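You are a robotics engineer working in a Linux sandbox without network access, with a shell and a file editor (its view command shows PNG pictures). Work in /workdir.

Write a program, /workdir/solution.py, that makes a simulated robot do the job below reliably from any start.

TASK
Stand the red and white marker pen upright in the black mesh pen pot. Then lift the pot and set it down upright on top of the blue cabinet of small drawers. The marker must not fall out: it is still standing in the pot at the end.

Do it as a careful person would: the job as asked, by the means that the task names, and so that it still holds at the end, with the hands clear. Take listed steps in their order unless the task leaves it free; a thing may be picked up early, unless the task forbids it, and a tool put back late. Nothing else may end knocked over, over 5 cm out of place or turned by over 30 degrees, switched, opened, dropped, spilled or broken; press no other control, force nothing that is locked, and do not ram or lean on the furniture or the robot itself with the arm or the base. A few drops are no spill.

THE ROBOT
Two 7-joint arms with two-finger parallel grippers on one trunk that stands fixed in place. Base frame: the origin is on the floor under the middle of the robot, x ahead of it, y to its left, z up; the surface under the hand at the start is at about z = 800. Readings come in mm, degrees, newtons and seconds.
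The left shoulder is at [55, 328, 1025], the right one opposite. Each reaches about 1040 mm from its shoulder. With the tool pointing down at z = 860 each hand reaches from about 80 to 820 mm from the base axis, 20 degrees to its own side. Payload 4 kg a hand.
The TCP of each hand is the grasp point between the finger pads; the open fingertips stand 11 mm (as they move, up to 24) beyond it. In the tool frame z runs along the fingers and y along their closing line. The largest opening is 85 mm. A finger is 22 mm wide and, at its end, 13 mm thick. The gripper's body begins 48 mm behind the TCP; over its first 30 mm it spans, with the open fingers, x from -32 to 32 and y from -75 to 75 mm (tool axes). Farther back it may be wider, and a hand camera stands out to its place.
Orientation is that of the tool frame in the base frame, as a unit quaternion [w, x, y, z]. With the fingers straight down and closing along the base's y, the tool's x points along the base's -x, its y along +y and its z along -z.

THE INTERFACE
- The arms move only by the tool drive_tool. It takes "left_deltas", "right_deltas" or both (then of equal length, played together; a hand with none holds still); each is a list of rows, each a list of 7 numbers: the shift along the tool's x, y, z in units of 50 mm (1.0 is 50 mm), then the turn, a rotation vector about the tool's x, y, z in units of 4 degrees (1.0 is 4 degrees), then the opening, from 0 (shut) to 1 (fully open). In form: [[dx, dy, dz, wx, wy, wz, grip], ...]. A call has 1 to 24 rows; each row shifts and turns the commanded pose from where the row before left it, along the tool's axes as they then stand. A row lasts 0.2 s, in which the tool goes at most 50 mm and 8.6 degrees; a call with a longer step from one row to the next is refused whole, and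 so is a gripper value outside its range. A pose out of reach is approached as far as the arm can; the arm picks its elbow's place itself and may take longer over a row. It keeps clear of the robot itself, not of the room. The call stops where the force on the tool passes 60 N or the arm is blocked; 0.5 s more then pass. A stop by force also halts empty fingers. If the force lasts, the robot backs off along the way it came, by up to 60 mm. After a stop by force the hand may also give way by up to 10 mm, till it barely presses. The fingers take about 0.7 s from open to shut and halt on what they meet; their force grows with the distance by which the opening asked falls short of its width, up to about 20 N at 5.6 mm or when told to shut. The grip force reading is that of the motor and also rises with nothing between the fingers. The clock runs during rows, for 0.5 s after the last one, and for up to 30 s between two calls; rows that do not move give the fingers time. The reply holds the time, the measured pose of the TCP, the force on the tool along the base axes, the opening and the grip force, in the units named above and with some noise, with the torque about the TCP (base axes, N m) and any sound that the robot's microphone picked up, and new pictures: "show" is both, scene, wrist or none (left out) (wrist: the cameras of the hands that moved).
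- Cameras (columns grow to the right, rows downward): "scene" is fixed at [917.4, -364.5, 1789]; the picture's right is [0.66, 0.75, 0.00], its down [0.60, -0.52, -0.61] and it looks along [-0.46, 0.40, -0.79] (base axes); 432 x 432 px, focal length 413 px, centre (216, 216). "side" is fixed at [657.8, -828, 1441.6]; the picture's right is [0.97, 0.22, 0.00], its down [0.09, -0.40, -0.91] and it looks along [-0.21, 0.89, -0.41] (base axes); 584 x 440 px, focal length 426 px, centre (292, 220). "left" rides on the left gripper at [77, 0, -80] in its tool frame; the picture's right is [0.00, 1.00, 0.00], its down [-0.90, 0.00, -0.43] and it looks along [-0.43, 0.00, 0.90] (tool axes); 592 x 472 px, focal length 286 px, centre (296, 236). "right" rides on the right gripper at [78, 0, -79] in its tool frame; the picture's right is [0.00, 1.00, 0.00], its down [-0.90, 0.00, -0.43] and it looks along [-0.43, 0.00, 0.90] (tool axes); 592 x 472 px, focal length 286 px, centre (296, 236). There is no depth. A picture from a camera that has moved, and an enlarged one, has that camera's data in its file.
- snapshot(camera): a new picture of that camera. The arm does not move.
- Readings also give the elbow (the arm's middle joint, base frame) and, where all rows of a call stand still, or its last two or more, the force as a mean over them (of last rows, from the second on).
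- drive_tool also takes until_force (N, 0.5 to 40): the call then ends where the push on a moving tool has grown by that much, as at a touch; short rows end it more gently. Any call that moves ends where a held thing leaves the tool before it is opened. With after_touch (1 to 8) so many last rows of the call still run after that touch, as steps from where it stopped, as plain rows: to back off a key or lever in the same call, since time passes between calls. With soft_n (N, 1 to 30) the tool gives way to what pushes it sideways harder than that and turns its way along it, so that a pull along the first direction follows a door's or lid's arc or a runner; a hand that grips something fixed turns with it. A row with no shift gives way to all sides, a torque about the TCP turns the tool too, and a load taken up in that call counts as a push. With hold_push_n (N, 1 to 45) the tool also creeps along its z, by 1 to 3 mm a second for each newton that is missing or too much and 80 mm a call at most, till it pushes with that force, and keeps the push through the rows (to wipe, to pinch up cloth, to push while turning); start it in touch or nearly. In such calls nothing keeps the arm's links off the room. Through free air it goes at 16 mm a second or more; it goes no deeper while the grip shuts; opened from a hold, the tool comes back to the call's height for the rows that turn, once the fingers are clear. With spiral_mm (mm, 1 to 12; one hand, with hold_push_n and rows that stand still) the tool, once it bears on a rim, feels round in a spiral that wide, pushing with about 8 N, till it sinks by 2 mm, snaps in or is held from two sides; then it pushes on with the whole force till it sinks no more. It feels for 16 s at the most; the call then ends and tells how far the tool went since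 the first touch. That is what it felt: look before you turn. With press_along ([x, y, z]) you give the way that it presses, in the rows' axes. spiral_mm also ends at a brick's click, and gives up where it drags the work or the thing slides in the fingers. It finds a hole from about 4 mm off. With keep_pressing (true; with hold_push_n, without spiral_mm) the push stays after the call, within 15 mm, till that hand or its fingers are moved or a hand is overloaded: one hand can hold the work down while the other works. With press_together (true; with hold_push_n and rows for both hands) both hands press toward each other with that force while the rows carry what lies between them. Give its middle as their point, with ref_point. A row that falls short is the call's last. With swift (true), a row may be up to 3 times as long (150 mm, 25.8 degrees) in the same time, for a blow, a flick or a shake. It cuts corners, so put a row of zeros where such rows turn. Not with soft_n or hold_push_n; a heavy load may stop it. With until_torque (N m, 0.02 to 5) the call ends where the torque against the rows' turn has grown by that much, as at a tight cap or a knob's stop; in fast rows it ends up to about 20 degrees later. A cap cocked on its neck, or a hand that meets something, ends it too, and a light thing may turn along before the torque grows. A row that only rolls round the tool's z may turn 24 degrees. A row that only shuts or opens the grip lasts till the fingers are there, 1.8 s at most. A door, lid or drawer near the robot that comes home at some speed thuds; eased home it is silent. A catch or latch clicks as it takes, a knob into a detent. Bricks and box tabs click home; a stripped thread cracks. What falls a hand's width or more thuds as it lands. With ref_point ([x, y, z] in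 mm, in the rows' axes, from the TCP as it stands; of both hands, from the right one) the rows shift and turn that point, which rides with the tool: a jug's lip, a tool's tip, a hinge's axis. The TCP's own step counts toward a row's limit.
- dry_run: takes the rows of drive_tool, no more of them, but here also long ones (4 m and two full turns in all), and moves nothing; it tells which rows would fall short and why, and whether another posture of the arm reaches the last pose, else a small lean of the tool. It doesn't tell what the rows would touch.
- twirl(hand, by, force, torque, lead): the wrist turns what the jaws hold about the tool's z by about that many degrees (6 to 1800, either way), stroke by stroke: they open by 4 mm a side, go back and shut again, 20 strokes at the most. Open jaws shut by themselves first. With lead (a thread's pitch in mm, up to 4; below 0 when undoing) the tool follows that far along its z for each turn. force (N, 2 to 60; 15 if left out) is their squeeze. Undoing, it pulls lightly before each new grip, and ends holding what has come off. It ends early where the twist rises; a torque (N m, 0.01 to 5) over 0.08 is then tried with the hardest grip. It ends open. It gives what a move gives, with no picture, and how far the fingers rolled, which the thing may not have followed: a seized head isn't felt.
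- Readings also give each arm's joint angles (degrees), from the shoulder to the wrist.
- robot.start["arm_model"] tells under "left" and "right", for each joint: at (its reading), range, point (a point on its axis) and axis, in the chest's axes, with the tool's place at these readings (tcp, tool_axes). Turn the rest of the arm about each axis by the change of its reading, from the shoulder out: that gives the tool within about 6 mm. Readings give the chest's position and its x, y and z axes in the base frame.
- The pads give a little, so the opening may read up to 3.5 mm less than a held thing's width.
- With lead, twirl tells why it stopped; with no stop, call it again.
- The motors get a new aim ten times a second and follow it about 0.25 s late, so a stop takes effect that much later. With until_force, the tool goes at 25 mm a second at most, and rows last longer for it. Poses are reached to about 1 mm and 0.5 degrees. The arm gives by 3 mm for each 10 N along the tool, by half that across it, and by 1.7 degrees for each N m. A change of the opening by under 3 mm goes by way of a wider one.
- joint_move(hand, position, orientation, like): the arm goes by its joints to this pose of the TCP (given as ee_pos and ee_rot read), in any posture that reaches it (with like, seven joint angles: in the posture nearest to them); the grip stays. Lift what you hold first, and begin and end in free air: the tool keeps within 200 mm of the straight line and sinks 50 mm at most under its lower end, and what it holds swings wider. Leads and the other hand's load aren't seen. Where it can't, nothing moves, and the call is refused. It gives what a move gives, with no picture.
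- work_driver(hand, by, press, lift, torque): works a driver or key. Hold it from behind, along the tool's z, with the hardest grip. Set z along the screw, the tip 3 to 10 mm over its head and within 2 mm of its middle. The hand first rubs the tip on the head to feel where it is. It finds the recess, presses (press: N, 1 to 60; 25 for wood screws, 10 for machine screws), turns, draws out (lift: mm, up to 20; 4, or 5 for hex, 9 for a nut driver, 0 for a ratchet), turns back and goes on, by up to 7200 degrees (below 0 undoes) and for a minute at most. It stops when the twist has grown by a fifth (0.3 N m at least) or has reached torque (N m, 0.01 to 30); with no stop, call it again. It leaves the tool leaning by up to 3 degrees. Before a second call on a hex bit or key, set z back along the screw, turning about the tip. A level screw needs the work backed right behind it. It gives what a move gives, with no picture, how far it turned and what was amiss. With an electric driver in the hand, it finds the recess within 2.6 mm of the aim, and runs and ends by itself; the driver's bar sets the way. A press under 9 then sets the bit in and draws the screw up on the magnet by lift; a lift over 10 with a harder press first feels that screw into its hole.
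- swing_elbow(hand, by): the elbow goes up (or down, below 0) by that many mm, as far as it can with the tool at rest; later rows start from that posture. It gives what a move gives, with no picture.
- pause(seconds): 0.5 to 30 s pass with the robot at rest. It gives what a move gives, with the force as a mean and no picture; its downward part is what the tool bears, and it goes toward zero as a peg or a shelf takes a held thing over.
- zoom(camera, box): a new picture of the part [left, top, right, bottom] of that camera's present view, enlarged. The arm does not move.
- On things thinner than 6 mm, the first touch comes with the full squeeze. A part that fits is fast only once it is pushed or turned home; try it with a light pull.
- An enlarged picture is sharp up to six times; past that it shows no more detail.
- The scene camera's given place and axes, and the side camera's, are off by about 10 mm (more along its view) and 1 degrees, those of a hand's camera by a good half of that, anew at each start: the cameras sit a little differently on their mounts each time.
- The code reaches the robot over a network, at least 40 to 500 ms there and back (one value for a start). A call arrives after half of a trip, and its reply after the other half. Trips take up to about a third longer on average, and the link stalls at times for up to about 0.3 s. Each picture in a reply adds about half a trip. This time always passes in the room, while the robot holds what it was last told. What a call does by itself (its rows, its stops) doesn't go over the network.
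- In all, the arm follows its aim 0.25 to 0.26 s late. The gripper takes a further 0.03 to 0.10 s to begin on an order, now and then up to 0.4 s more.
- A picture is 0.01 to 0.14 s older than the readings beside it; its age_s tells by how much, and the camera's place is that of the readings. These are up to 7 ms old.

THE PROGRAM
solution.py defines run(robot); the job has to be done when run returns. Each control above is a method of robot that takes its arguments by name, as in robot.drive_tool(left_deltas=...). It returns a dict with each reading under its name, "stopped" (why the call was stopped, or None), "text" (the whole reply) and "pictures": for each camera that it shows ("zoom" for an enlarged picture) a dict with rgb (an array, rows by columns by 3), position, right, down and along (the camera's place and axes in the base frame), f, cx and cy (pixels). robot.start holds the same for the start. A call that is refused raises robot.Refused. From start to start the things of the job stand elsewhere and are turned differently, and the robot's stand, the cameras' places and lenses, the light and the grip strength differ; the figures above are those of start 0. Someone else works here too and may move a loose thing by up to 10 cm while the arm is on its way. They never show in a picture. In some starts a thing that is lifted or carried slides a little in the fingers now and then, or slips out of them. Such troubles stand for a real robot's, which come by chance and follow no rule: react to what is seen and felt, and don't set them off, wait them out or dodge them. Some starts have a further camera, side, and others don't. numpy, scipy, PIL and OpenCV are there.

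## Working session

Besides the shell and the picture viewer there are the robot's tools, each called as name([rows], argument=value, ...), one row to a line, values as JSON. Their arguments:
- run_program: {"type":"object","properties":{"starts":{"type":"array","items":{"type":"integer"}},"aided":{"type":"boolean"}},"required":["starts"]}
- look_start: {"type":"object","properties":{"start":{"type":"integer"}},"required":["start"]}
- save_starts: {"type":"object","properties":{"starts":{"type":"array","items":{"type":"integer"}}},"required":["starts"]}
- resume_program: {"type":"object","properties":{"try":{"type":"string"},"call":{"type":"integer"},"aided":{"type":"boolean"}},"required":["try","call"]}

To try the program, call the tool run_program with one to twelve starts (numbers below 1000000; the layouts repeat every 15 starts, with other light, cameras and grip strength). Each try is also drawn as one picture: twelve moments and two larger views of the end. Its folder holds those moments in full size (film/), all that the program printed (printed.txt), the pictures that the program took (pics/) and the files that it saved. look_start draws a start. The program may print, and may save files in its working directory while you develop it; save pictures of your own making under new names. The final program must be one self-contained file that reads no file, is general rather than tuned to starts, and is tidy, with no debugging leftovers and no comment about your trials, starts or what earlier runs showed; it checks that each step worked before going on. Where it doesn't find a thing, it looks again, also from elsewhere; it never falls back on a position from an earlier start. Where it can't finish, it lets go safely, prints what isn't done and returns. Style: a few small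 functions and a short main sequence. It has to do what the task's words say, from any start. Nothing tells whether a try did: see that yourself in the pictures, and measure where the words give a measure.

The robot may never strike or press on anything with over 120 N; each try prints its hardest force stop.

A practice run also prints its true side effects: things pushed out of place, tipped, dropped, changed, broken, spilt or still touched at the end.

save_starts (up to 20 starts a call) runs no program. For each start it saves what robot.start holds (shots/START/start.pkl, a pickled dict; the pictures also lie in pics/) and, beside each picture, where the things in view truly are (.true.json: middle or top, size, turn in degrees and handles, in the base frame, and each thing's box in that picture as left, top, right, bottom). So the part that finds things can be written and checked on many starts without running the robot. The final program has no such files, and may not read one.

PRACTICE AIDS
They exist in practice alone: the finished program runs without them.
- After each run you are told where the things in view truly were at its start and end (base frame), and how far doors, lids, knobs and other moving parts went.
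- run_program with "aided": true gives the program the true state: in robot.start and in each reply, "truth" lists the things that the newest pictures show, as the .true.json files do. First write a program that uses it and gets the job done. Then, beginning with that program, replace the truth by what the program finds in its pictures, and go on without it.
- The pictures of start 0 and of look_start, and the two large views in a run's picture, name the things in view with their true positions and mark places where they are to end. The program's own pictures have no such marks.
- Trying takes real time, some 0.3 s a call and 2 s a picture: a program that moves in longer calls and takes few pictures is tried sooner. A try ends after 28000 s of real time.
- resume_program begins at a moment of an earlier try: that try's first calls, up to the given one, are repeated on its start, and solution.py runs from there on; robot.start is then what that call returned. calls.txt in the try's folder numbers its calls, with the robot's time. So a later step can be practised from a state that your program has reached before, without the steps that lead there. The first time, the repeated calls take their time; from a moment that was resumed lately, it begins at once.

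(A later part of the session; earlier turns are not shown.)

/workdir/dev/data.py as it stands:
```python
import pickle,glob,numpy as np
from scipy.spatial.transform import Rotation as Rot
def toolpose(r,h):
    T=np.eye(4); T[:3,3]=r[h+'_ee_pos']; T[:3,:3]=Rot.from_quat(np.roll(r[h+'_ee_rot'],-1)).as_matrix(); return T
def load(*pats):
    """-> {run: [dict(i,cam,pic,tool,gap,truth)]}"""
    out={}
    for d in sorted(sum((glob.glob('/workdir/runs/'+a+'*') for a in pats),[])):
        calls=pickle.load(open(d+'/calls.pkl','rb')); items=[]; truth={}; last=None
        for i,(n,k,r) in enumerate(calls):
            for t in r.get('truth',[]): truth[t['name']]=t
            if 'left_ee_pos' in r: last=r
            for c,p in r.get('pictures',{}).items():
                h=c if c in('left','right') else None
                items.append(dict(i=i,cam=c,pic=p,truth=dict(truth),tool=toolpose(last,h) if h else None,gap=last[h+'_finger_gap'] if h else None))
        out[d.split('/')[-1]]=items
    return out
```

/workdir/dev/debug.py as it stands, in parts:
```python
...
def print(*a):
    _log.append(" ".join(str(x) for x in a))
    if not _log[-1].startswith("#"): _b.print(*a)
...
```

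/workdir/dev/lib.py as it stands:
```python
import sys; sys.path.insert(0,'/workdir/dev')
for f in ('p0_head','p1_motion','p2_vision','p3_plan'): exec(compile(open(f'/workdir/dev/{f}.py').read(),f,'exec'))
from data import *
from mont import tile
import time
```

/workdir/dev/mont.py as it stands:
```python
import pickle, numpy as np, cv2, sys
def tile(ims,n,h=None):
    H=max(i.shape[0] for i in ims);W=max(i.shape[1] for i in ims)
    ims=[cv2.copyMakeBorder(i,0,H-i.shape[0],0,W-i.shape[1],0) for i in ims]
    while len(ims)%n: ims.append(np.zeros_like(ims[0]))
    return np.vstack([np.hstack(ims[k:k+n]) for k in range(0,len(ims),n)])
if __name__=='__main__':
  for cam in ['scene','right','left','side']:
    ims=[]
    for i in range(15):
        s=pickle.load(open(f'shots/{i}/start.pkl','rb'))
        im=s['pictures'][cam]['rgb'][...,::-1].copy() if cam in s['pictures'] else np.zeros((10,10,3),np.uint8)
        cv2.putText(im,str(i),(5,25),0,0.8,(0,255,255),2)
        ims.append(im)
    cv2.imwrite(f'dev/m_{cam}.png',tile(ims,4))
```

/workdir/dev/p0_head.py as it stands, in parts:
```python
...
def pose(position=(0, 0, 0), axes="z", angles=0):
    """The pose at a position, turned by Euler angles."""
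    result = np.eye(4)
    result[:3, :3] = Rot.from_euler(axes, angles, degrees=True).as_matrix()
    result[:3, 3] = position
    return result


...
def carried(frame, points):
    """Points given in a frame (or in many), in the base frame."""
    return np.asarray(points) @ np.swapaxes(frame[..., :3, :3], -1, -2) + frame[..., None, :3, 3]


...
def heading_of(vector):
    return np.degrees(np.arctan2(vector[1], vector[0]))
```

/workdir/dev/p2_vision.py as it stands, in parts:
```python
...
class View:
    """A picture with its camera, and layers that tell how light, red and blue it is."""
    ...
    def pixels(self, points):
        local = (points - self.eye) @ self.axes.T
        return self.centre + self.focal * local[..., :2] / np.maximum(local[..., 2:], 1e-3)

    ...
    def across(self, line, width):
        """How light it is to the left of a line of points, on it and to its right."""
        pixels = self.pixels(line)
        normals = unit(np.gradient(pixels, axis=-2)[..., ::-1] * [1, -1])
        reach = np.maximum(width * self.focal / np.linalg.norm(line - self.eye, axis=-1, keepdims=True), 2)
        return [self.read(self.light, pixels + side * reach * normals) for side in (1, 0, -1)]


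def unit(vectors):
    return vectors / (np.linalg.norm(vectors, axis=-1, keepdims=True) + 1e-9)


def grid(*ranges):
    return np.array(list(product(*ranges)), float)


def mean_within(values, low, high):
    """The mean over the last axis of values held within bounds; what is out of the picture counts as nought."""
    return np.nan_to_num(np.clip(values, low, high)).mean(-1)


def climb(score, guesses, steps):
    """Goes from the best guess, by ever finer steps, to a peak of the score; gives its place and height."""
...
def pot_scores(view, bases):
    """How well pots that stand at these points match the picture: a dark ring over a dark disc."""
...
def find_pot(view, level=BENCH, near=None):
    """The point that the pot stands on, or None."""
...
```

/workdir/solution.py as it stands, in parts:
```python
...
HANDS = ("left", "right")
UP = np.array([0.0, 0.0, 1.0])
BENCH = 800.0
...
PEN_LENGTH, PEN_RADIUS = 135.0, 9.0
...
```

```bash
cd /workdir && cat > dev/t.py <<'E'
from lib import *
D=load('006','007','008')
def fit2(view, tool, gap, pic):
    v=cv2.GaussianBlur(pic['rgb'].astype(float),(0,0),0.7).max(2)
    view.light=np.clip(v/np.percentile(v,75),0.3,0.8)*2
    corners = np.array([(11, 7.5, 3), (11, 7.5, 11), (11, 0, 11), (-11, 0, 11), (-11, 0, -15)]) + [0, gap / 2, 0]
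    edges = np.linspace(corners[:-1], corners[1:], 9, axis=1)[:, 2:-2]
    edges = np.concatenate([edges[:, ::-1], edges * [1, -1, 1]])
    def score(shifts):
        outside, _, inside = view.across(carried(tool, edges - shifts[:, None, None]), 1.0)
        return mean_within((outside - inside).reshape(len(shifts), -1), -1, 1)
    s,q=climb(score, grid(np.arange(-15, 16, 1.5), np.arange(-12, 13, 1.5), np.arange(-20, 21, 2)), [1.5, 1.5, 2])
    return s,q,view.pixels(carried(tool,edges-s)).reshape(-1,2)
ims=[]
for run,items in D.items():
    for h in HANDS:
        out=[]
        for it in items:
            if it['cam']==h and it['gap']>84 and (it['tool'][2,3]<1000 or it['i']<11):
                s,q,px=fit2(View(it['pic']),it['tool'],it['gap'],it['pic'])
                out.append(f"{it['i']}:{s.round(1).tolist()} {q:.2f}")
                if 900<it['tool'][2,3]<960 and len(ims)<8 and run[:3]=='008':
                    im=cv2.resize(it['pic']['rgb'][...,::-1],None,fx=3,fy=3,interpolation=cv2.INTER_CUBIC)
                    for p in px: cv2.circle(im,tuple(((p+.5)*3).astype(int)),1,(0,255,0),-1)
                    ims.append(im[260*3:400*3,130*3:462*3])
        print(run[4:],h,' '.join(out))
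cv2.imwrite('dev/v.png',tile(ims,2))
E
python3 dev/t.py
```

```text
start1 left 0:[2.9, -4.3, 12.3] 0.56 3:[7.9, -7.4, 7.5] 0.36 35:[0.8, -4.3, 12.8] 0.47 38:[2.8, -4.5, 13.2] 0.52 41:[15.5, 1.2, -0.6] 0.35
start1 right 0:[-4.7, 2.8, 2.7] 0.79 6:[2.6, 0.6, -0.8] 0.43 10:[-3.6, 4.2, 2.6] 0.75
start2 left 0:[3.4, 2.1, -2.8] 0.74 5:[10.1, 5.6, -8.1] 0.35 40:[2.7, 3.9, -1.9] 0.50 43:[9.0, 1.7, -6.5] 0.47 46:[0.3, 4.4, 13.5] 0.46
start2 right 0:[-2.2, 3.4, 9.5] 0.71 10:[-1.5, 0.0, 2.0] 0.45 14:[-3.4, 2.5, 9.6] 0.70
start0 left 0:[7.5, -3.0, -10.0] 0.63 5:[3.8, -1.5, -10.6] 0.40 14:[6.2, -2.3, -8.9] 0.82
start0 right 0:[-6.2, 2.7, -1.7] 0.75 10:[-6.6, 0.9, -1.6] 0.61 43:[-8.1, 1.0, -1.5] 0.51 45:[-7.9, 1.2, -2.1] 0.49 48:[-7.4, 1.2, -2.5] 0.46
start13 left 0:[-5.3, 5.3, 9.1] 0.59 3:[-5.5, 4.8, 7.5] 0.46
start13 right 0:[1.4, -2.3, -6.7] 0.74 6:[3.5, -3.2, -6.1] 0.47 12:[1.3, -3.5, -6.1] 0.76 39:[2.9, -2.7, -4.2] 0.54 41:[2.8, -2.8, -3.8] 0.54 44:[2.5, -3.4, -15.6] 0.38
start3 left 0:[-1.1, -2.3, -4.5] 0.64 3:[3.7, -3.2, -8.5] 0.37 37:[-0.0, -1.1, -3.4] 0.54 39:[-0.1, -1.0, -3.5] 0.55 42:[-3.7, -0.2, 11.1] 0.44
start3 right 0:[1.3, 0.4, -1.9] 0.70 8:[3.2, -2.4, -5.7] 0.45 12:[1.0, -0.7, -2.0] 0.78
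start4 left 0:[-5.6, 4.6, -0.4] 0.54 5:[-2.0, 1.7, -0.5] 0.38 41:[0.0, 1.6, -1.7] 0.49 43:[-0.4, 1.6, -1.3] 0.51 46:[-5.6, 3.3, 1.1] 0.49
start4 right 0:[3.8, -2.9, 0.8] 0.58 10:[14.2, -3.3, -8.2] 0.42 14:[-1.1, -0.5, 4.8] 0.75
start5 left 0:[-3.2, -4.5, 5.6] 0.80 5:[-5.2, -4.9, 20.9] 0.34 39:[-0.6, -4.9, 7.1] 0.60 41:[-1.0, -4.7, 6.9] 0.57 44:[-1.1, -4.3, 5.8] 0.50
start5 right 0:[-4.3, 0.1, 15.6] 0.55 10:[12.0, -5.5, -1.0] 0.52 14:[-4.4, 2.6, 16.3] 0.59
start6 left 0:[1.7, -2.8, 0.2] 0.74 5:[1.3, -0.3, 8.1] 0.36 41:[6.4, -8.1, -3.4] 0.46 43:[6.4, -3.3, -2.5] 0.46 46:[-2.0, -4.3, 15.9] 0.43
start6 right 0:[-2.0, 3.1, 1.3] 0.68 10:[4.5, 1.5, -5.2] 0.43 14:[5.1, 5.5, -3.5] 0.38
start7 left 0:[0.4, 7.3, 0.1] 0.48 3:[1.2, 4.5, 0.5] 0.43 11:[-2.3, 3.8, 5.3] 0.85 40:[2.2, 0.4, 2.5] 0.48 42:[-2.4, 2.8, 6.4] 0.50 45:[-3.6, 2.8, 6.2] 0.44
start7 right 0:[-9.5, -2.1, 16.1] 0.67 6:[-7.2, 0.5, 15.8] 0.45
start8 left 0:[-1.8, -1.5, 16.0] 0.55 5:[2.9, -1.5, 12.5] 0.40 60:[-1.2, 0.4, 16.5] 0.57 62:[-1.0, 0.6, 16.7] 0.58 65:[-0.9, 0.7, 15.9] 0.55
start8 right 0:[8.3, 0.6, -2.6] 0.57 10:[12.1, -4.8, -8.7] 0.42 14:[8.6, -0.6, -2.5] 0.76 35:[8.8, -0.8, -3.0] 0.66
start10 left 0:[-1.5, -4.0, -1.0] 0.61 5:[1.4, 1.5, 8.3] 0.37
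start10 right 0:[-4.3, 1.5, 3.2] 0.71 8:[-3.1, 0.4, -1.5] 0.52 12:[-4.8, 0.8, 2.9] 0.72 37:[-7.3, 1.4, 3.1] 0.49 39:[-7.1, 1.3, 2.9] 0.50 42:[-7.7, 1.5, 18.1] 0.52
start11 left 0:[4.1, 2.2, -11.7] 0.57 5:[7.2, 4.2, -11.8] 0.41
start11 right 0:[4.0, 4.1, -11.5] 0.70 8:[5.9, 2.1, -17.7] 0.49 12:[1.3, 3.6, -11.4] 0.80 27:[1.7, 3.4, -11.8] 0.82 52:[7.5, 6.3, -18.0] 0.50 54:[7.8, 6.0, -17.6] 0.51 57:[0.5, 3.2, 0.5] 0.50
start12 left 0:[6.4, 0.1, 4.5] 0.56 5:[8.8, -1.7, -0.1] 0.37
start12 right 0:[-0.7, 1.9, -2.6] 0.67 10:[1.1, 0.1, -2.2] 0.46 14:[-1.0, 0.2, -2.6] 0.45 41:[4.4, -0.1, -5.1] 0.48 43:[4.8, 0.1, -5.8] 0.48 46:[-1.9, 2.6, 11.2] 0.39
start14 left 0:[0.8, 3.0, -0.4] 0.65 5:[7.6, 4.6, -0.2] 0.44 14:[-0.4, 4.4, -0.3] 0.77 56:[0.7, 4.3, 0.1] 0.55 58:[1.0, 4.3, -0.1] 0.55 61:[0.1, 4.3, -2.2] 0.34
start14 right 0:[3.9, 2.3, -9.6] 0.61 10:[4.1, -1.0, -9.1] 0.49 29:[2.4, -0.8, -8.5] 0.79
start15 left 0:[11.7, -1.7, -17.6] 0.53 5:[2.0, 7.9, -5.8] 0.43 14:[-0.9, 4.8, 0.4] 0.90 35:[-1.5, 4.9, 0.4] 0.82
start15 right 0:[11.9, 3.7, -7.7] 0.77 10:[14.9, 2.0, -6.9] 0.65 66:[12.7, 2.5, -6.2] 0.50 68:[13.6, 2.8, -5.7] 0.55 71:[12.8, 2.6, -6.7] 0.40
start16 left 0:[1.3, 4.7, 18.5] 0.50 5:[12.5, 5.9, 0.9] 0.37 39:[12.4, 9.6, 1.1] 0.43 41:[5.6, 6.0, 5.8] 0.50 44:[6.2, 2.4, 11.9] 0.32
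start16 right 0:[7.5, -0.2, -7.1] 0.69 10:[11.0, -2.2, -12.0] 0.46 14:[7.3, -1.1, -7.2] 0.75
start17 left 0:[5.6, -4.7, -5.3] 0.71 5:[14.9, 8.9, -11.2] 0.30 40:[5.9, -3.1, -4.6] 0.49 42:[4.0, -3.0, -5.7] 0.51 45:[0.2, -1.5, 9.5] 0.50
start17 right 0:[-0.2, 2.2, 4.6] 0.77 10:[-0.4, 0.7, 4.0] 0.43 14:[0.7, 1.9, 4.2] 0.71
start18 left 0:[1.2, 1.7, 6.1] 0.56 5:[6.3, 1.9, 3.2] 0.37 39:[3.1, 3.8, 7.9] 0.48 41:[6.2, 2.0, 4.4] 0.51 44:[-2.0, 3.9, 21.2] 0.39
start18 right 0:[3.0, 3.8, -3.7] 0.69 10:[4.7, 1.3, -8.7] 0.46 14:[2.4, 3.0, -3.4] 0.75
start19 left 0:[-5.8, -3.8, 6.5] 0.71 3:[1.6, -7.1, 5.0] 0.40 37:[-6.4, -5.6, 7.6] 0.50 39:[-5.5, -5.8, 6.9] 0.50 42:[-5.7, -6.5, 7.2] 0.52
start19 right 0:[1.9, -6.9, 4.2] 0.66 6:[8.0, -7.6, -0.6] 0.45 10:[0.3, -6.4, 5.4] 0.75
start9 left 0:[7.7, 3.2, -10.7] 0.53 5:[13.1, -0.3, -15.6] 0.36
start9 right 0:[2.7, -3.1, 5.7] 0.59 10:[-2.7, 1.3, 7.3] 0.42 16:[2.8, -2.1, 6.4] 0.68 41:[6.7, 1.9, 0.8] 0.48 43:[1.4, -0.4, 4.3] 0.50 46:[2.0, -0.3, 3.9] 0.44
```

View /workdir/dev/v.png

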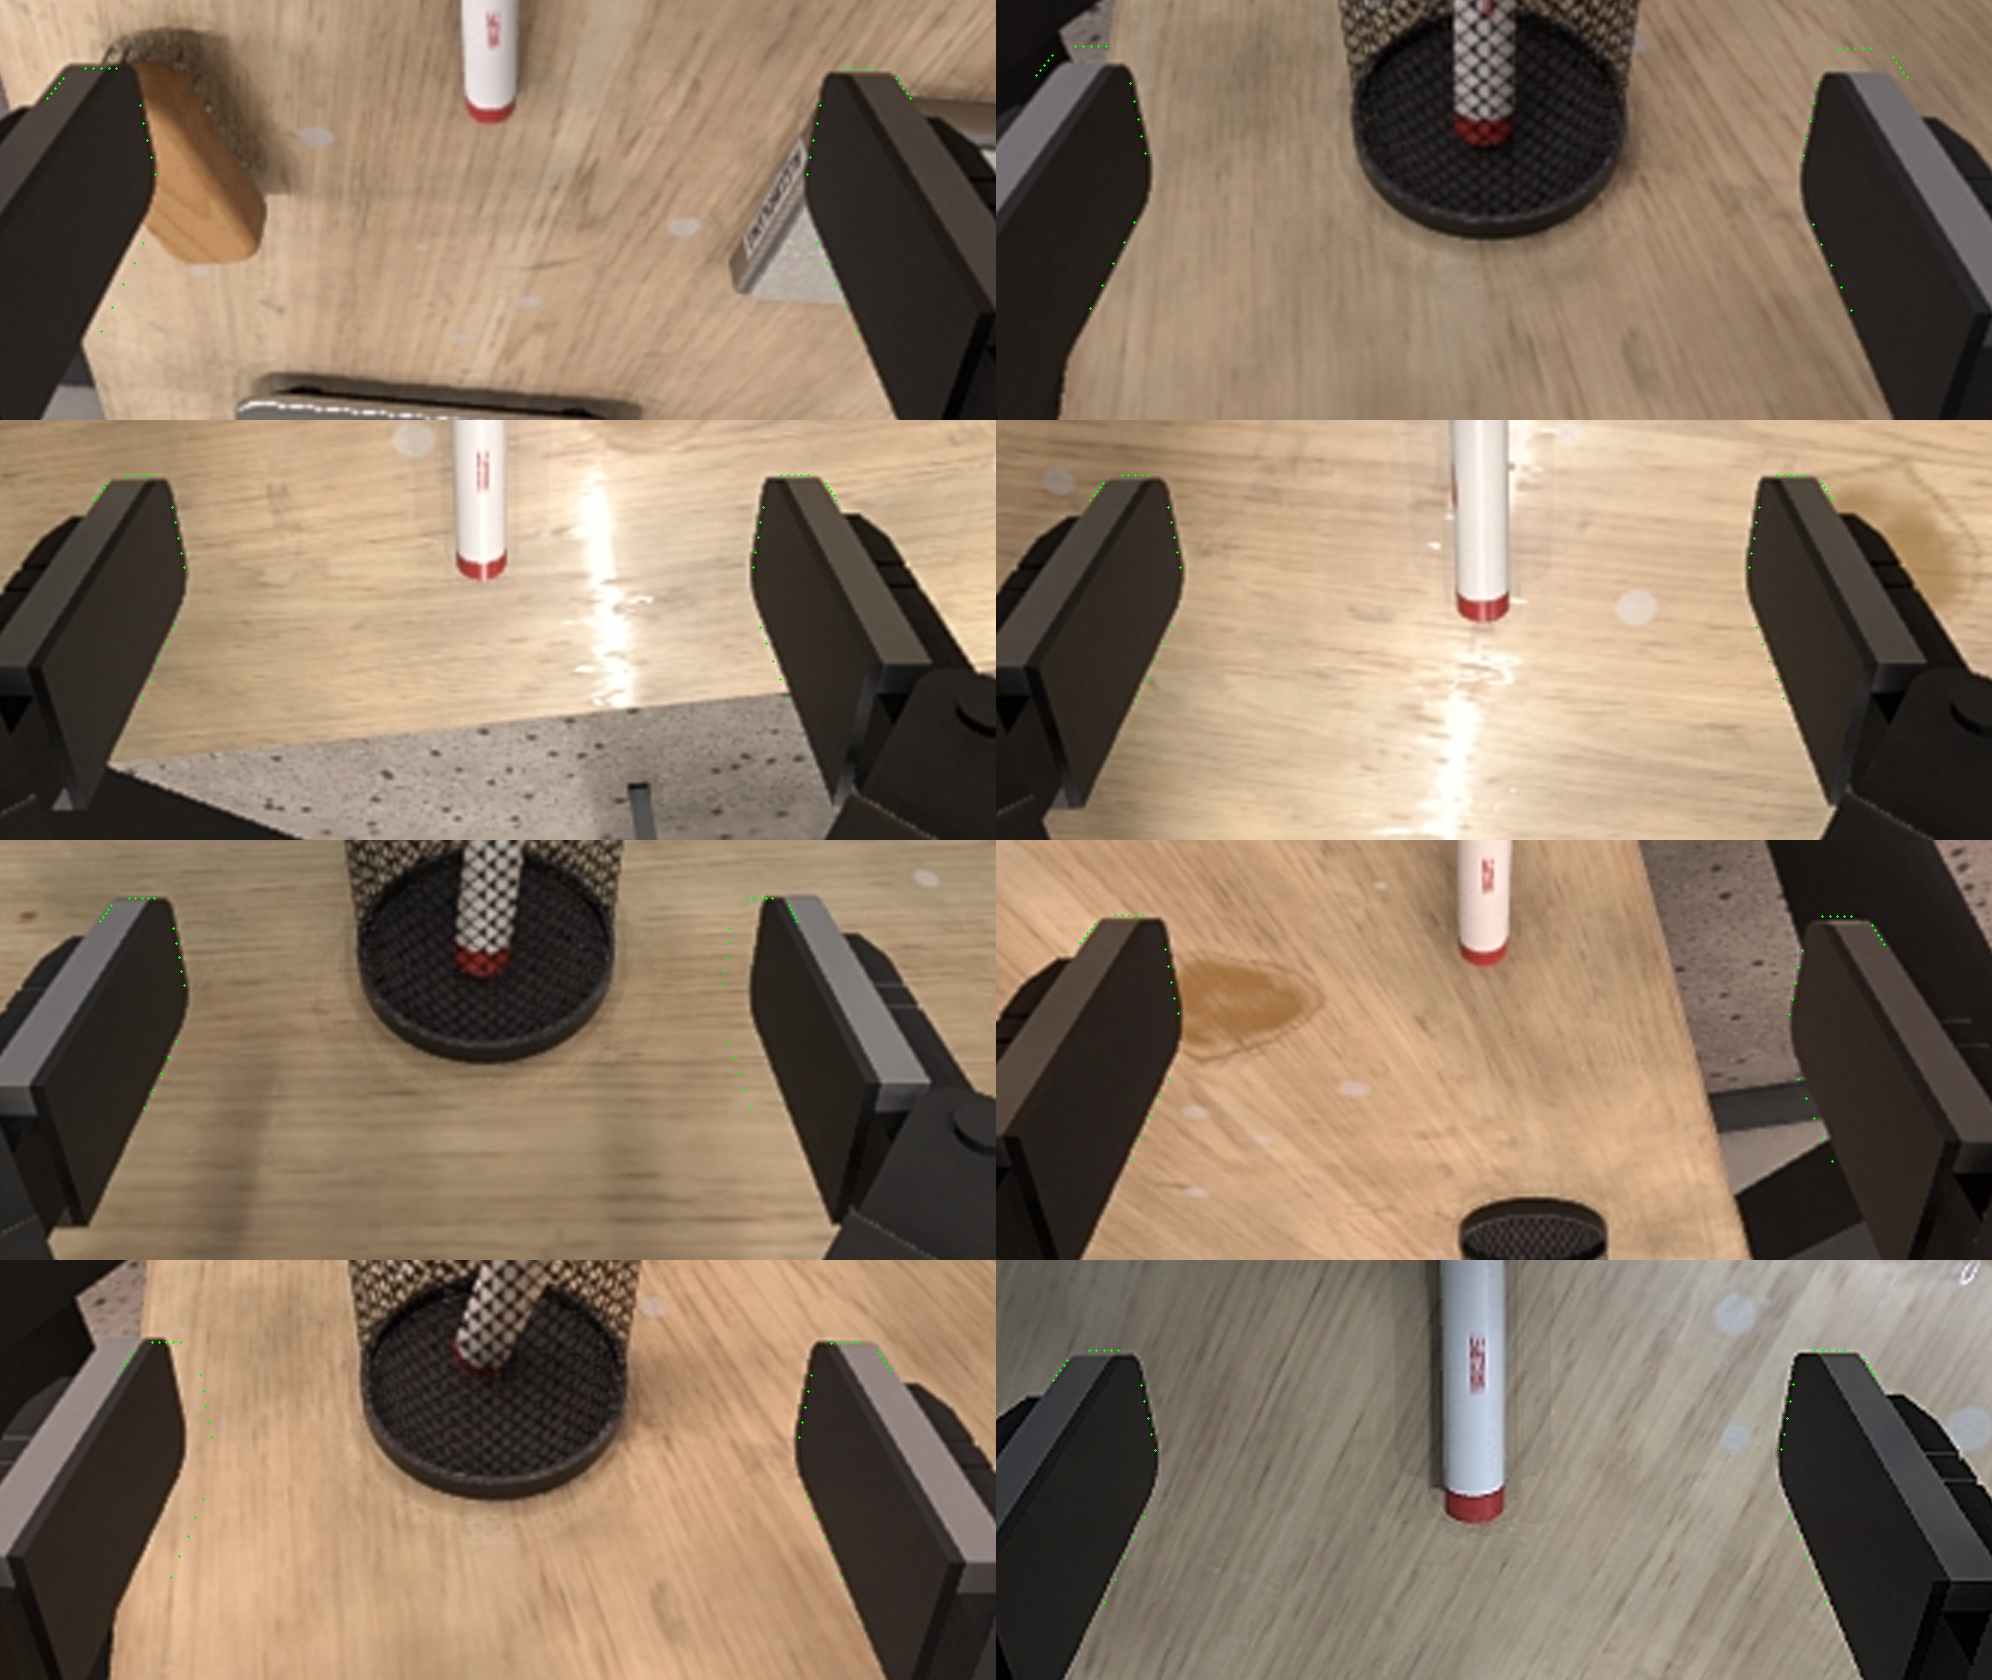

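```bash
cd /workdir && cat > dev/t.py <<'E'
from lib import *
D=load('006','007','008')
ims=[]
for run,items in D.items():
    out=[]
    for it in items:
        c=np.array(it['truth']['pen pot']['centre']) if 'pen pot' in it['truth'] else None
        if c is None or abs(c[2]-849)>2: continue
        v=View(it['pic']); px=v.pixels(c+np.array([[0,0,49],[0,0,-49]])); H,W=v.light.shape
        vis=((px>5)&(px<[W-5,H-5])).all()
        t=time.time(); p,q=find_pot(v); e=np.linalg.norm(p[:2]-c[:2])
        r,f=pot_scores(v,p[None])
        out.append(f"{it['i']}{it['cam'][:2]}{'' if vis else '-'}:{e:.0f}/{q:.2f}")
    print(run[4:],' '.join(out))
print(time.time()-t)
E
python3 dev/t.py
```

```text
start1 0sc:30/0.78 0ri-:329/0.22 0le:10/0.72 0si:19/0.80 3le:11/0.70 6ri:9/0.74 10ri-:444/0.27 12ri-:271/0.24 16ri-:788/0.00 18ri-:389/0.29 21ri:5/0.40 22sc:30/0.85 24ri:227/0.25 28ri:7/0.61 35le:15/0.75 38le:16/0.73 41le:777/0.37 43le:773/0.39
start2 0sc:20/0.74 0ri:8/0.78 0le:9/0.71 0si:15/0.98 5le:7/0.70 10ri:7/0.78 14ri:4/0.55 16ri-:35/0.32 20ri-:688/0.00 22ri:2/0.67 25ri:109/0.27 26sc:250/0.19 28ri:49/0.23 32ri:3/0.60 40le:4/0.89 43le:5/0.80 46le:6/0.48 48le:6/0.50
start0 0sc:9/0.68 0ri:13/0.54 0le:17/0.64 0si:9/0.69 5le:8/0.67 10ri:2/0.63 14le-:148/0.25 16le-:387/0.25 20le-:775/0.00 22le-:361/0.32 27le:98/0.20 28sc:10/0.57 30le:50/0.31 34le:2/0.43 43ri:10/0.81 45ri:9/0.67 48ri:12/0.53 50ri:15/0.54
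start13 0sc:6/0.64 0ri:257/0.24 0le:8/0.81 0si:9/0.92 3le:6/0.79 6ri:16/0.50 12ri:164/0.19 14ri-:368/0.28 18ri-:908/0.00 20ri:25/0.29 25ri:114/0.25 26sc:6/0.55 28ri:42/0.28 32ri:2/0.48 39ri:3/0.80 41ri:3/0.69 44ri:2/0.43 46ri:6/0.36
start3 0sc:16/0.80 0ri:1/0.82 0le:32/0.53 0si:25/0.81 3le:10/0.77 8ri:4/0.77 12ri-:3/0.45 14ri-:124/0.28 18ri-:707/0.00 20ri-:4/0.46 23ri:116/0.29 24sc:16/0.84 26ri:76/0.21 30ri:4/0.49 37le:6/0.83 39le:6/0.80 42le:6/0.48 44le:7/0.48
start4 0sc:32/0.79 0ri-:443/0.22 0le:11/0.69 0si:6/0.89 5le:5/0.65 10ri:4/0.76 14ri-:512/0.30 16ri-:260/0.28 20ri-:874/0.00 22ri-:337/0.36 25ri:102/0.24 26sc:32/0.67 28ri:55/0.28 32ri:5/0.56 41le:6/0.90 43le:6/0.83 46le:6/0.54 48le:9/0.55
start5 0sc:28/0.62 0ri:22/0.35 0le:1/0.62 0si:27/0.86 5le:5/0.86 10ri:9/0.72 14ri:7/0.31 16ri-:140/0.22 20ri-:156/0.27 22ri-:136/0.33 25ri-:214/0.19 26sc:102/0.33 28ri-:86/0.25 32ri:13/0.57 39le:5/0.93 41le:5/0.90 44le:6/0.61 46le:5/0.59
start6 0sc:14/0.66 0ri-:365/0.21 0le:4/0.68 0si:8/0.94 5le:4/0.63 10ri:9/0.57 14ri-:216/0.28 16ri-:369/0.22 20ri-:856/0.00 22ri-:266/0.27 25ri:6/0.39 26sc:14/0.64 28ri:69/0.25 32ri:4/0.60 41le:6/0.97 43le:6/0.91 46le:6/0.53 48le:5/0.49
start7 0sc:13/0.80 0ri-:240/0.22 0le:8/0.70 0si:6/0.89 3le:3/0.62 6ri:19/0.58 11le-:331/0.22 13le-:113/0.25 17le-:816/0.00 19le-:286/0.24 22le:62/0.23 23sc:13/0.76 25le:52/0.23 29le:5/0.64 40le:3/0.91 42le:3/0.87 45le:4/0.62 47le:4/0.56
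start8 0sc:20/0.79 0ri:1/0.46 0le:8/0.79 0si:15/0.86 5le:6/0.67 10ri:17/0.60 14ri-:555/0.26 16ri-:338/0.27 20ri-:846/0.00 22ri-:318/0.30 25le:6/0.69 31ri:17/0.59 35ri-:518/0.23 37ri-:229/0.22 41ri-:846/0.00 43ri-:270/0.27 46ri:105/0.22 47sc:20/0.70 49ri:68/0.22 53ri:7/0.45 60le:9/0.91 62le:12/0.78 65le:6/0.55 67le:6/0.54
start10 0sc:11/0.73 0ri:5/0.62 0le:4/0.70 0si:3/0.76 5le:1/0.74 8ri:12/0.77 12ri-:438/0.29 14ri-:281/0.37 18ri-:647/0.00 20ri-:403/0.33 23ri:3/0.37 24sc:12/0.32 26ri:255/0.24 30ri:6/0.58 37ri:7/0.88 39ri:6/0.62 42ri:7/0.57 44ri:10/0.56
start11 0sc:28/0.75 0ri:270/0.30 0le:11/0.74 0si:13/0.92 5le:11/0.67 8ri:2/0.56 12ri-:352/0.30 14ri-:210/0.26 17le:11/0.61 23ri:2/0.56 27ri-:5/0.41 29ri-:3/0.34 33ri-:90/0.09 35ri-:189/0.34 38ri-:219/0.22 39sc:28/0.62 41ri-:88/0.28 45ri:11/0.40 52ri:7/0.72 54ri:7/0.59 57ri:3/0.36 59ri:1/0.40
start12 0sc:19/0.76 0ri:5/0.69 0le:4/0.65 0si:3/0.91 5le:9/0.70 10ri:4/0.75 14ri-:26/0.35 16ri-:388/0.31 20ri-:641/0.00 22ri-:268/0.34 25ri:118/0.32 26sc:19/0.73 28ri:53/0.23 32ri:2/0.49 41ri:4/0.92 43ri:4/0.86 46ri:5/0.57 48ri:5/0.57
start14 0sc:11/0.75 0ri:19/0.40 0le:6/0.32 0si:2/0.80 5le:12/0.83 10ri:2/0.66 14le-:7/0.47 16le-:126/0.19 22le:12/0.82 25ri:2/0.66 29ri:8/0.44 31ri-:4/0.38 35ri-:97/0.11 37ri:177/0.37 40ri-:209/0.30 41sc:10/0.76 43ri-:147/0.26 47ri:5/0.46 56le:6/0.93 58le:5/0.94 61le:5/0.57 63le:5/0.54
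start15 0sc:14/0.83 0ri:11/0.53 0le:7/0.50 0si:23/0.79 5le:11/0.75 10ri:19/0.48 14le-:400/0.31 16le-:382/0.30 20le-:775/0.00 22le-:343/0.29 28le:11/0.74 31ri:20/0.48 35le-:556/0.21 37le-:392/0.29 41le-:775/0.00 43le-:404/0.32 48le:124/0.24 49sc:14/0.76 51le:58/0.36 55le:8/0.55 66ri:13/0.44 68ri:17/0.33 71ri:243/0.26 73ri:48/0.28
start16 0sc:16/0.87 0ri-:433/0.27 0le:14/0.64 0si:16/0.67 5le:15/0.64 10ri:11/0.62 14ri-:492/0.24 16ri-:326/0.31 20ri-:788/0.00 22ri-:491/0.35 25ri:270/0.22 26sc:16/0.88 28ri:71/0.26 32ri:4/0.43 39le:16/0.71 41le:15/0.54 44le:738/0.38 46le:738/0.38
start17 0sc:18/0.67 0ri:1/0.78 0le:26/0.51 0si:22/0.88 5le:6/0.72 10ri:5/0.77 14ri:1/0.60 16ri-:6/0.37 20ri-:672/0.00 22ri:1/0.58 25ri:91/0.25 26sc:18/0.68 28ri:45/0.24 32ri:2/0.61 40le:4/0.84 42le:3/0.72 45le:3/0.48 47le:2/0.47
start18 0sc:28/0.87 0ri:12/0.75 0le:9/0.65 0si:4/0.92 5le:3/0.64 10ri:6/0.70 14ri-:9/0.51 16ri-:138/0.33 20ri-:707/0.00 22ri-:9/0.49 25ri:117/0.28 26sc:28/0.91 28ri:45/0.24 32ri:4/0.50 39le:6/0.82 41le:9/0.78 44le:7/0.47 46le:9/0.43
start19 0sc:23/0.81 0ri-:328/0.18 0le:5/0.68 0si:25/0.76 3le:10/0.64 6ri:9/0.75 10ri-:509/0.25 12ri-:259/0.25 16ri-:874/0.00 18ri-:286/0.32 21ri:13/0.23 22sc:24/0.69 24ri:51/0.20 28ri:6/0.62 37le:7/0.92 39le:7/0.78 42le:8/0.57 44le:8/0.54
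start9 0sc:6/0.59 0ri-:12/0.30 0le:3/0.74 0si:17/0.80 5le:11/0.69 10ri:5/0.59 16ri-:485/0.23 18ri-:375/0.20 22ri-:849/0.00 24ri-:309/0.28 27ri:6/0.24 28sc:7/0.50 30ri:50/0.25 34ri:4/0.55 41ri:6/0.88 43ri:5/0.83 46ri:4/0.46 48ri:3/0.44
1.3846983909606934
```

```bash
cd /workdir && cat >> dev/p2_vision.py <<'E'


def pen_scores(view, caps, axes):
    """How well markers with their caps' middles here, pointing these ways, match the picture."""
    sides = unit(np.cross(axes, view.eye - caps))
    frames = np.stack([axes, sides, np.cross(sides, axes)], 1)

    def read(layer, along, around, radius):
        points = [(a, radius * np.sin(b), radius * np.cos(b)) for a in along for b in np.radians(around)]
        return view.read(layer, view.pixels(caps[:, None] + np.array(points) @ frames))

    def red(*where):
        return mean_within(read(view.red, *where), 0, 1)

    cap, barrel, tail = (-23, -21, -12, 0, 12, 21), range(-95, -30, 10), (-108, -105)
    beyond = np.minimum(red((26, 28), [0], 7), red((26, 28), [180], 7)) + red((-27, -29), (-30, 0, 30), 9)
    beside = read(view.pale, barrel, (-90, 90), 13)
    return (0.5 * (red(cap, (-50, 0, 50), 9) - red(cap, (-90, 90), 12) - beyond / 2)
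            + 0.2 * (red(tail, (-35, 0, 35), 8) - red(tail, (-90, 90), 12))
            + mean_within(read(view.pale, barrel, (-35, 35), 9) - beside, -0.3, 0.3))


def find_pen(view):
    """The pose of the marker that lies on the bench, x toward its cap, or None."""
    def score(guesses):
        x, y, turn = guesses.T
        return pen_scores(view, np.c_[x, y, 0 * x + BENCH + PEN_RADIUS], np.c_[np.cos(turn), np.sin(turn), 0 * x])

    rays = view.rays(cv2.connectedComponentsWithStats(np.uint8(view.red > 0.6))[3][1:])
    spots = view.eye + rays * (BENCH + PEN_RADIUS - view.eye[2]) / rays[:, 2:]
    guesses = [(x, y, turn) for x, y, _ in spots for turn in np.radians(range(0, 360, 5))]
    if not guesses: return None, 0
    (x, y, turn), quality = climb(score, np.array(guesses), [5, 5, 0.08])
    return pose([x, y, BENCH + PEN_RADIUS], "z", np.degrees(turn)) @ pose([-42.5, 0, 0]), quality
E
sed -i 's/^        self.white = .*/        self.pale = np.log(b)/' dev/p2_vision.py
cat > dev/t.py <<'E'
from lib import *
D=load('006','007','008')
ims=[]
for run,items in D.items():
    out=[]
    for it in items:
        tr=it['truth'].get('marker pen')
        if tr is None: continue
        c=np.array(tr['centre'])
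        v=View(it['pic']); px=v.pixels(c); H,W=v.light.shape
        vis=((px>5)&(px<[W-5,H-5])).all()
        t=time.time(); p,q=find_pen(v)
        if abs(c[2]-809)>2:
            if q>0.35: out.append(f"[{it['i']}{it['cam'][:2]} {q:.2f}]")
            continue
        if p is None: out.append(f"{it['i']}{it['cam'][:2]}{'' if vis else '-'}:none"); continue
        e=np.linalg.norm(p[:2,3]-c[:2]); a=(heading_of(p[:3,0])-tr['yaw']+180)%360-180
        out.append(f"{it['i']}{it['cam'][:2]}{'' if vis else '-'}:{e:.0f},{a:.0f}/{q:.2f}")
    print(run[4:],' '.join(out))
print(time.time()-t)
E
python3 dev/t.py
```

```text
start1 0sc:24,0/0.69 0ri:9,-1/0.42 0le:6,-2/0.72 0si:35,180/0.52 3le:14,-1/0.75 6ri:7,-2/0.73 10ri:10,-1/0.88 12ri:10,-1/0.88 16ri:10,0/0.75
start2 0sc:17,1/0.67 0ri:2,-2/0.63 0le-:62,70/0.27 0si:36,179/0.49 5le:8,-3/0.56 10ri:2,-1/0.58 14ri:6,-0/0.78 16ri:5,-1/0.74 20ri:3,1/0.66 [40le 0.47] [43le 0.46] [50le 0.35]
start0 0sc:9,-1/0.67 0ri:11,-1/0.80 0le-:none 0si:7,-1/0.74 5le:8,0/0.66 10ri:4,-0/0.75 14le:4,-1/0.80 16le:7,-0/0.73 20le:12,-2/0.61 [45ri 0.35]
start13 0sc:8,-1/0.69 0ri:8,-0/0.69 0le:86,-97/0.25 0si:13,-4/0.53 3le:11,-1/0.65 6ri:7,0/0.75 12ri:8,0/0.80 14ri:10,-0/0.74 18ri:12,-3/0.61 [41ri 0.35] [44ri 0.49] [46ri 0.50]
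start3 0sc:18,0/0.66 0ri:2,-1/0.79 0le-:none 0si:23,-1/0.68 3le:17,-0/0.60 8ri:3,-1/0.73 12ri:3,-0/0.88 14ri:5,-0/0.85 18ri:8,0/0.73 [37le 0.44] [39le 0.43] [55le 0.40]
start4 0sc:28,-2/0.69 0ri:4,-2/0.82 0le:15,-0/0.65 0si:2,-1/0.75 5le:5,-0/0.65 10ri:7,-2/0.75 14ri:1,-2/0.82 16ri:2,-2/0.79 20ri:1,-2/0.72
start5 0sc:29,0/0.66 0ri:17,-178/0.56 0le:10,2/0.58 0si:17,-0/0.72 5le:4,-1/0.70 10ri:6,1/0.66 14ri:5,-0/0.72 16ri:5,-1/0.69 20ri:11,-1/0.36 [26sc 0.35] [32ri 0.37] [39le 0.49] [41le 0.43] [44le 0.35] [46le 0.37] [48le 0.45] [57le 0.44]
start6 0sc:20,-1/0.54 0ri:7,0/0.77 0le:4,-1/0.69 0si:10,-0/0.63 5le:5,-0/0.65 10ri:7,-1/0.66 14ri:6,-0/0.82 16ri:5,-0/0.79 20ri:6,-0/0.65 [41le 0.36] [43le 0.37] [46le 0.47] [48le 0.48]
start7 0sc:10,-0/0.72 0ri:17,-1/0.39 0le:9,-1/0.55 0si:11,3/0.36 3le:3,-1/0.66 6ri:15,-2/0.69 11le:8,0/0.82 13le:7,0/0.75 17le:5,2/0.64 [40le 0.35] [42le 0.36]
start8 0sc:24,0/0.59 0ri:3,1/0.82 0le:4,-1/0.71 0si:19,-180/0.46 5le:10,1/0.71 10ri:11,0/0.71 14ri:4,1/0.80 16ri:3,1/0.79 20ri:154,-78/0.21 22ri:221,142/0.42 25le:9,1/0.73 31ri:10,1/0.66 35ri:4,1/0.80 37ri:3,1/0.79 41ri:1,1/0.68 [65le 0.49] [67le 0.52]
start10 0sc:10,0/0.64 0ri:10,-1/0.77 0le:6,-2/0.67 0si:19,179/0.52 5le:6,1/0.79 8ri:10,-1/0.72 12ri:10,0/0.88 14ri:10,0/0.86 18ri:10,-0/0.76 [39ri 0.38]
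start11 0sc:24,-1/0.67 0ri:47,-177/0.48 0le:8,-1/0.60 0si:9,2/0.69 5le:18,-1/0.71 8ri:6,-0/0.75 12ri:12,-0/0.64 14ri:9,-0/0.68 17le:13,0/0.68 23ri:3,1/0.73 27ri:10,0/0.49 29ri:15,1/0.47 33ri:15,-1/0.57 [45ri 0.55] [54ri 0.36] [57ri 0.54] [59ri 0.54]
start12 0sc:16,-0/0.66 0ri:4,-0/0.71 0le-:none 0si:34,-179/0.47 5le:30,177/0.48 10ri:3,-1/0.70 14ri:7,-1/0.94 16ri:9,-1/0.91 20ri:13,-1/0.78
start14 0sc:14,1/0.69 0ri:15,0/0.77 0le:27,159/0.24 0si:7,5/0.49 5le:10,-0/0.67 10ri:3,1/0.73 14le:8,1/0.85 16le:85,178/0.48 22le:10,-0/0.68 25ri:4,0/0.73 29ri:8,0/0.89 31ri:10,0/0.82 35ri:11,-1/0.65 [41sc 0.35] [47ri 0.53] [58le 0.35] [61le 0.47] [63le 0.47] [68le 0.36] [72le 0.35] [74le 0.40]
start15 0sc:21,-1/0.69 0ri:9,-2/0.73 0le-:none 0si:17,179/0.51 5le:10,-1/0.70 10ri:7,-1/0.69 14le:10,-1/0.87 16le:10,-0/0.85 20le:37,-28/0.39 22le:16,-10/0.42 28le-:11,0/0.59 31ri:7,-1/0.64 35le:10,-0/0.89 37le:9,-0/0.86 41le:11,1/0.75 [66ri 0.35] [68ri 0.35] [71ri 0.50] [73ri 0.50] [78ri 0.36]
start16 0sc:18,-1/0.69 0ri:5,-1/0.75 0le:14,-3/0.60 0si:43,-179/0.60 5le:23,-1/0.63 10ri:9,-1/0.66 14ri:1,-1/0.79 16ri:3,-1/0.75 20ri:8,-1/0.65 [48le 0.37]
start17 0sc:15,-2/0.70 0ri:2,-1/0.69 0le-:38,7/0.39 0si:16,-1/0.77 5le:11,-2/0.61 10ri:4,-1/0.67 14ri:4,-0/0.85 16ri:4,-1/0.82 20ri:4,-1/0.71 [22ri 0.37] [26sc 0.37] [40le 0.46] [42le 0.48] [49le 0.37]
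start18 0sc:30,-0/0.64 0ri:9,-1/0.74 0le-:none 0si:2,0/0.74 5le:6,-2/0.57 10ri:6,-2/0.66 14ri:7,-1/0.86 16ri:8,-1/0.83 20ri:11,-1/0.69 [39le 0.48] [41le 0.43] [48le 0.36]
start19 0sc:20,-1/0.58 0ri:9,-1/0.69 0le:6,-0/0.72 0si:21,-1/0.69 3le:15,0/0.77 6ri:8,-1/0.57 10ri:6,-0/0.78 12ri:6,-1/0.78 16ri:5,-1/0.78 [37le 0.36] [55le 0.36]
start9 0sc:5,0/0.50 0ri:6,-3/0.62 0le:1,-1/0.53 0si:6,-1/0.75 5le:16,-1/0.74 10ri:8,-2/0.62 16ri:2,-1/0.71 18ri:3,-0/0.69 22ri:4,-0/0.52 [41ri 0.35] [46ri 0.50] [48ri 0.49]
0.03125619888305664
```

```bash
cd /workdir && cat > dev/cal.py <<'E'
from lib import *
from scipy.optimize import minimize
import copy
def adj(v,T,x):
    w=copy.copy(v); R=T[:3,:3]
    w.eye=v.eye+R@x[:3]; w.axes=v.axes@(R@Rot.from_rotvec(np.radians(x[3:]/5)).as_matrix()@R.T).T
    return w
if __name__=='__main__':
    D=load('006','007','008'); cal={}
    for run,items in D.items():
        for h in HANDS:
            use=[]
            for it in items:
                if it['cam']!=h or 'pen pot' not in it['truth']: continue
                c=np.array(it['truth']['pen pot']['centre'])-[0,0,49]
                if abs(c[2]-800)>1 and abs(c[2]-1100)>1: continue
                if 60<it['gap']<84: continue
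                v=View(it['pic']); p,q=find_pot(v,c[2],c)
                if q>0.5 and np.linalg.norm(p-c)<30: use.append((v,it['tool'],c,p))
            if len(use)<4 or min(np.linalg.norm(u[0].eye-u[2]) for u in use)>260: continue
            from scipy.optimize import least_squares
            def res(x): return np.r_[np.concatenate([(adj(v,T,x).pixels(c+49*UP)-v.pixels(p+49*UP)) for v,T,c,p in use]),x/8]
            x=least_squares(res,np.zeros(6)).x
            def cost(x): return -sum((lambda r,f:r+f/2)(*pot_scores(adj(v,T,x),c[None]))[0] for v,T,c,p in use)+1e-4*(x@x)
            for k in range(2):
                r=minimize(cost,x,method='Nelder-Mead',options=dict(initial_simplex=np.vstack([x,x+2*np.eye(6)]),xatol=0.05,fatol=1e-4,maxfev=900)); x=r.x
            cal[run,h]=x; print(run,h,len(use),x[:3].round(1),(x[3:]/5).round(2),round(-r.fun/len(use),2))
    pickle.dump(cal,open('dev/cal.pkl','wb'))
E
python3 dev/cal.py
```

```text
006_start1 left 5 [ 1.  -5.4 12.3] [ 0.17  0.06 -0.19] 0.69
006_start2 left 5 [ 7.2  4.9 -4.7] [ 0.2  -0.71 -0.1 ] 0.79
006_start2 right 5 [-3.7 -0.2  7.4] [ 0.02  0.01 -0.51] 0.72
007_start0 right 6 [-5.5  1.4 -5.6] [-0.04  0.12  0.53] 0.68
007_start13 right 4 [ 5.2 -0.5 -8. ] [ 0.4  -0.39  1.13] 0.77
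007_start3 left 4 [ 0.4  1.3 -4.8] [ 0.8  -0.59  0.1 ] 0.78
007_start4 left 7 [-2.7  3.6 -0.8] [ 0.75 -0.38 -1.19] 0.67
007_start5 left 6 [ 0.7 -6.   3.3] [-0.14 -0.14 -0.26] 0.73
007_start6 left 6 [ 2.9 -5.9  0.5] [-0.47 -0.59  0.41] 0.75
007_start7 left 8 [1.2 2.7 2. ] [ 0.21 -0.62 -0.69] 0.67
007_start8 left 8 [ 0.1  0.8 13.4] [ 0.16 -0.3  -0.07] 0.7
008_start10 right 8 [-4.4  1.6  1.9] [ 0.49 -0.65 -0.42] 0.69
008_start11 right 5 [  6.7   3.4 -16.1] [-0.32 -0.81  0.28] 0.77
008_start12 right 6 [ 1.2  1.8 -3.1] [ 0.15 -0.42 -0.03] 0.73
008_start14 left 6 [ 2.   4.5 -4.3] [-0.31 -0.05 -0.14] 0.79
008_start16 left 5 [8.1 6.  2.7] [-0.06  0.21 -0.55] 0.64
008_start17 left 5 [ 7.7 -2.2 -9.3] [ 0.75 -0.57 -0.46] 0.81
008_start17 right 5 [ 0.3 -0.4  3.2] [-0.35 -0.06  0.14] 0.64
008_start18 left 5 [5.4 3.3 4.8] [ 0.22 -0.97 -0.63] 0.71
008_start19 left 7 [-4.3 -7.4  4.3] [ 0.12  0.09 -0.3 ] 0.68
008_start9 right 5 [ 4.3 -1.6  1.2] [-0.43 -0.17 -0.02] 0.73
```

```bash
cd /workdir && cat > dev/t.py <<'E'
from lib import *
from cal import adj
D=load('006','007','008'); cal=pickle.load(open('dev/cal.pkl','rb'))
ims=[];acc=[]
for (run,h),x in cal.items():
    for it in D[run]:
        if it['cam']==h and it['gap']>84 and it['i']>20 and it['tool'][2,3]<960 and abs(it['tool'][2,2])<0.4:
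            T=it['tool']; v=adj(View(it['pic']),T,x); c=np.array(it['truth']['pen pot']['centre'])-[0,0,49]
            d=np.linalg.norm((T[:3,3]-c)[:2])
            if not 50<d<70: continue
            Z,X=np.meshgrid(np.arange(-35,25,0.1),np.arange(20,-20,-0.1))
            for sd in(-1,1):
                P=carried(T,np.stack([X,0*X+sd*it['gap']/2,Z],-1)); px=v.pixels(P).astype(np.float32)
                acc.append(cv2.remap(it['pic']['rgb'][...,::-1].copy(),px[...,0],px[...,1],cv2.INTER_LINEAR).astype(float))
            if len(ims)<3:
                im=cv2.resize(it['pic']['rgb'][...,::-1],None,fx=3,fy=3,interpolation=cv2.INTER_CUBIC); im=(255*(im/255.)**0.7).astype(np.uint8)
                a=np.radians(np.arange(0,360,5))
                for r,z in((40,98),(40,0)):
                    for p in v.pixels(c+np.c_[r*np.cos(a),r*np.sin(a),0*a+z]): cv2.circle(im,tuple(((p+.5)*3).astype(int)),1,(0,255,0),-1)
                ims.append(im[130*3:400*3,196*3:396*3])
m=np.mean(acc,0); m=(255*(m/255)**0.7).astype(np.uint8)
ov=[m]+[(255*(a/255)**0.7).astype(np.uint8) for a in acc[:2]]
for m in ov:
  for z in range(-30,21,10): cv2.line(m,(int((z+35)*10),0),(int((z+35)*10),400),(0,255,0),1)
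  for xx in(-10,0,10): cv2.line(m,(0,(20-xx)*10),(600,(20-xx)*10),(0,255,0),1)
cv2.imwrite('dev/v.png',np.vstack([np.hstack(ims),np.hstack(ov)]))
E
python3 dev/t.py
```

```text
(no output)
```

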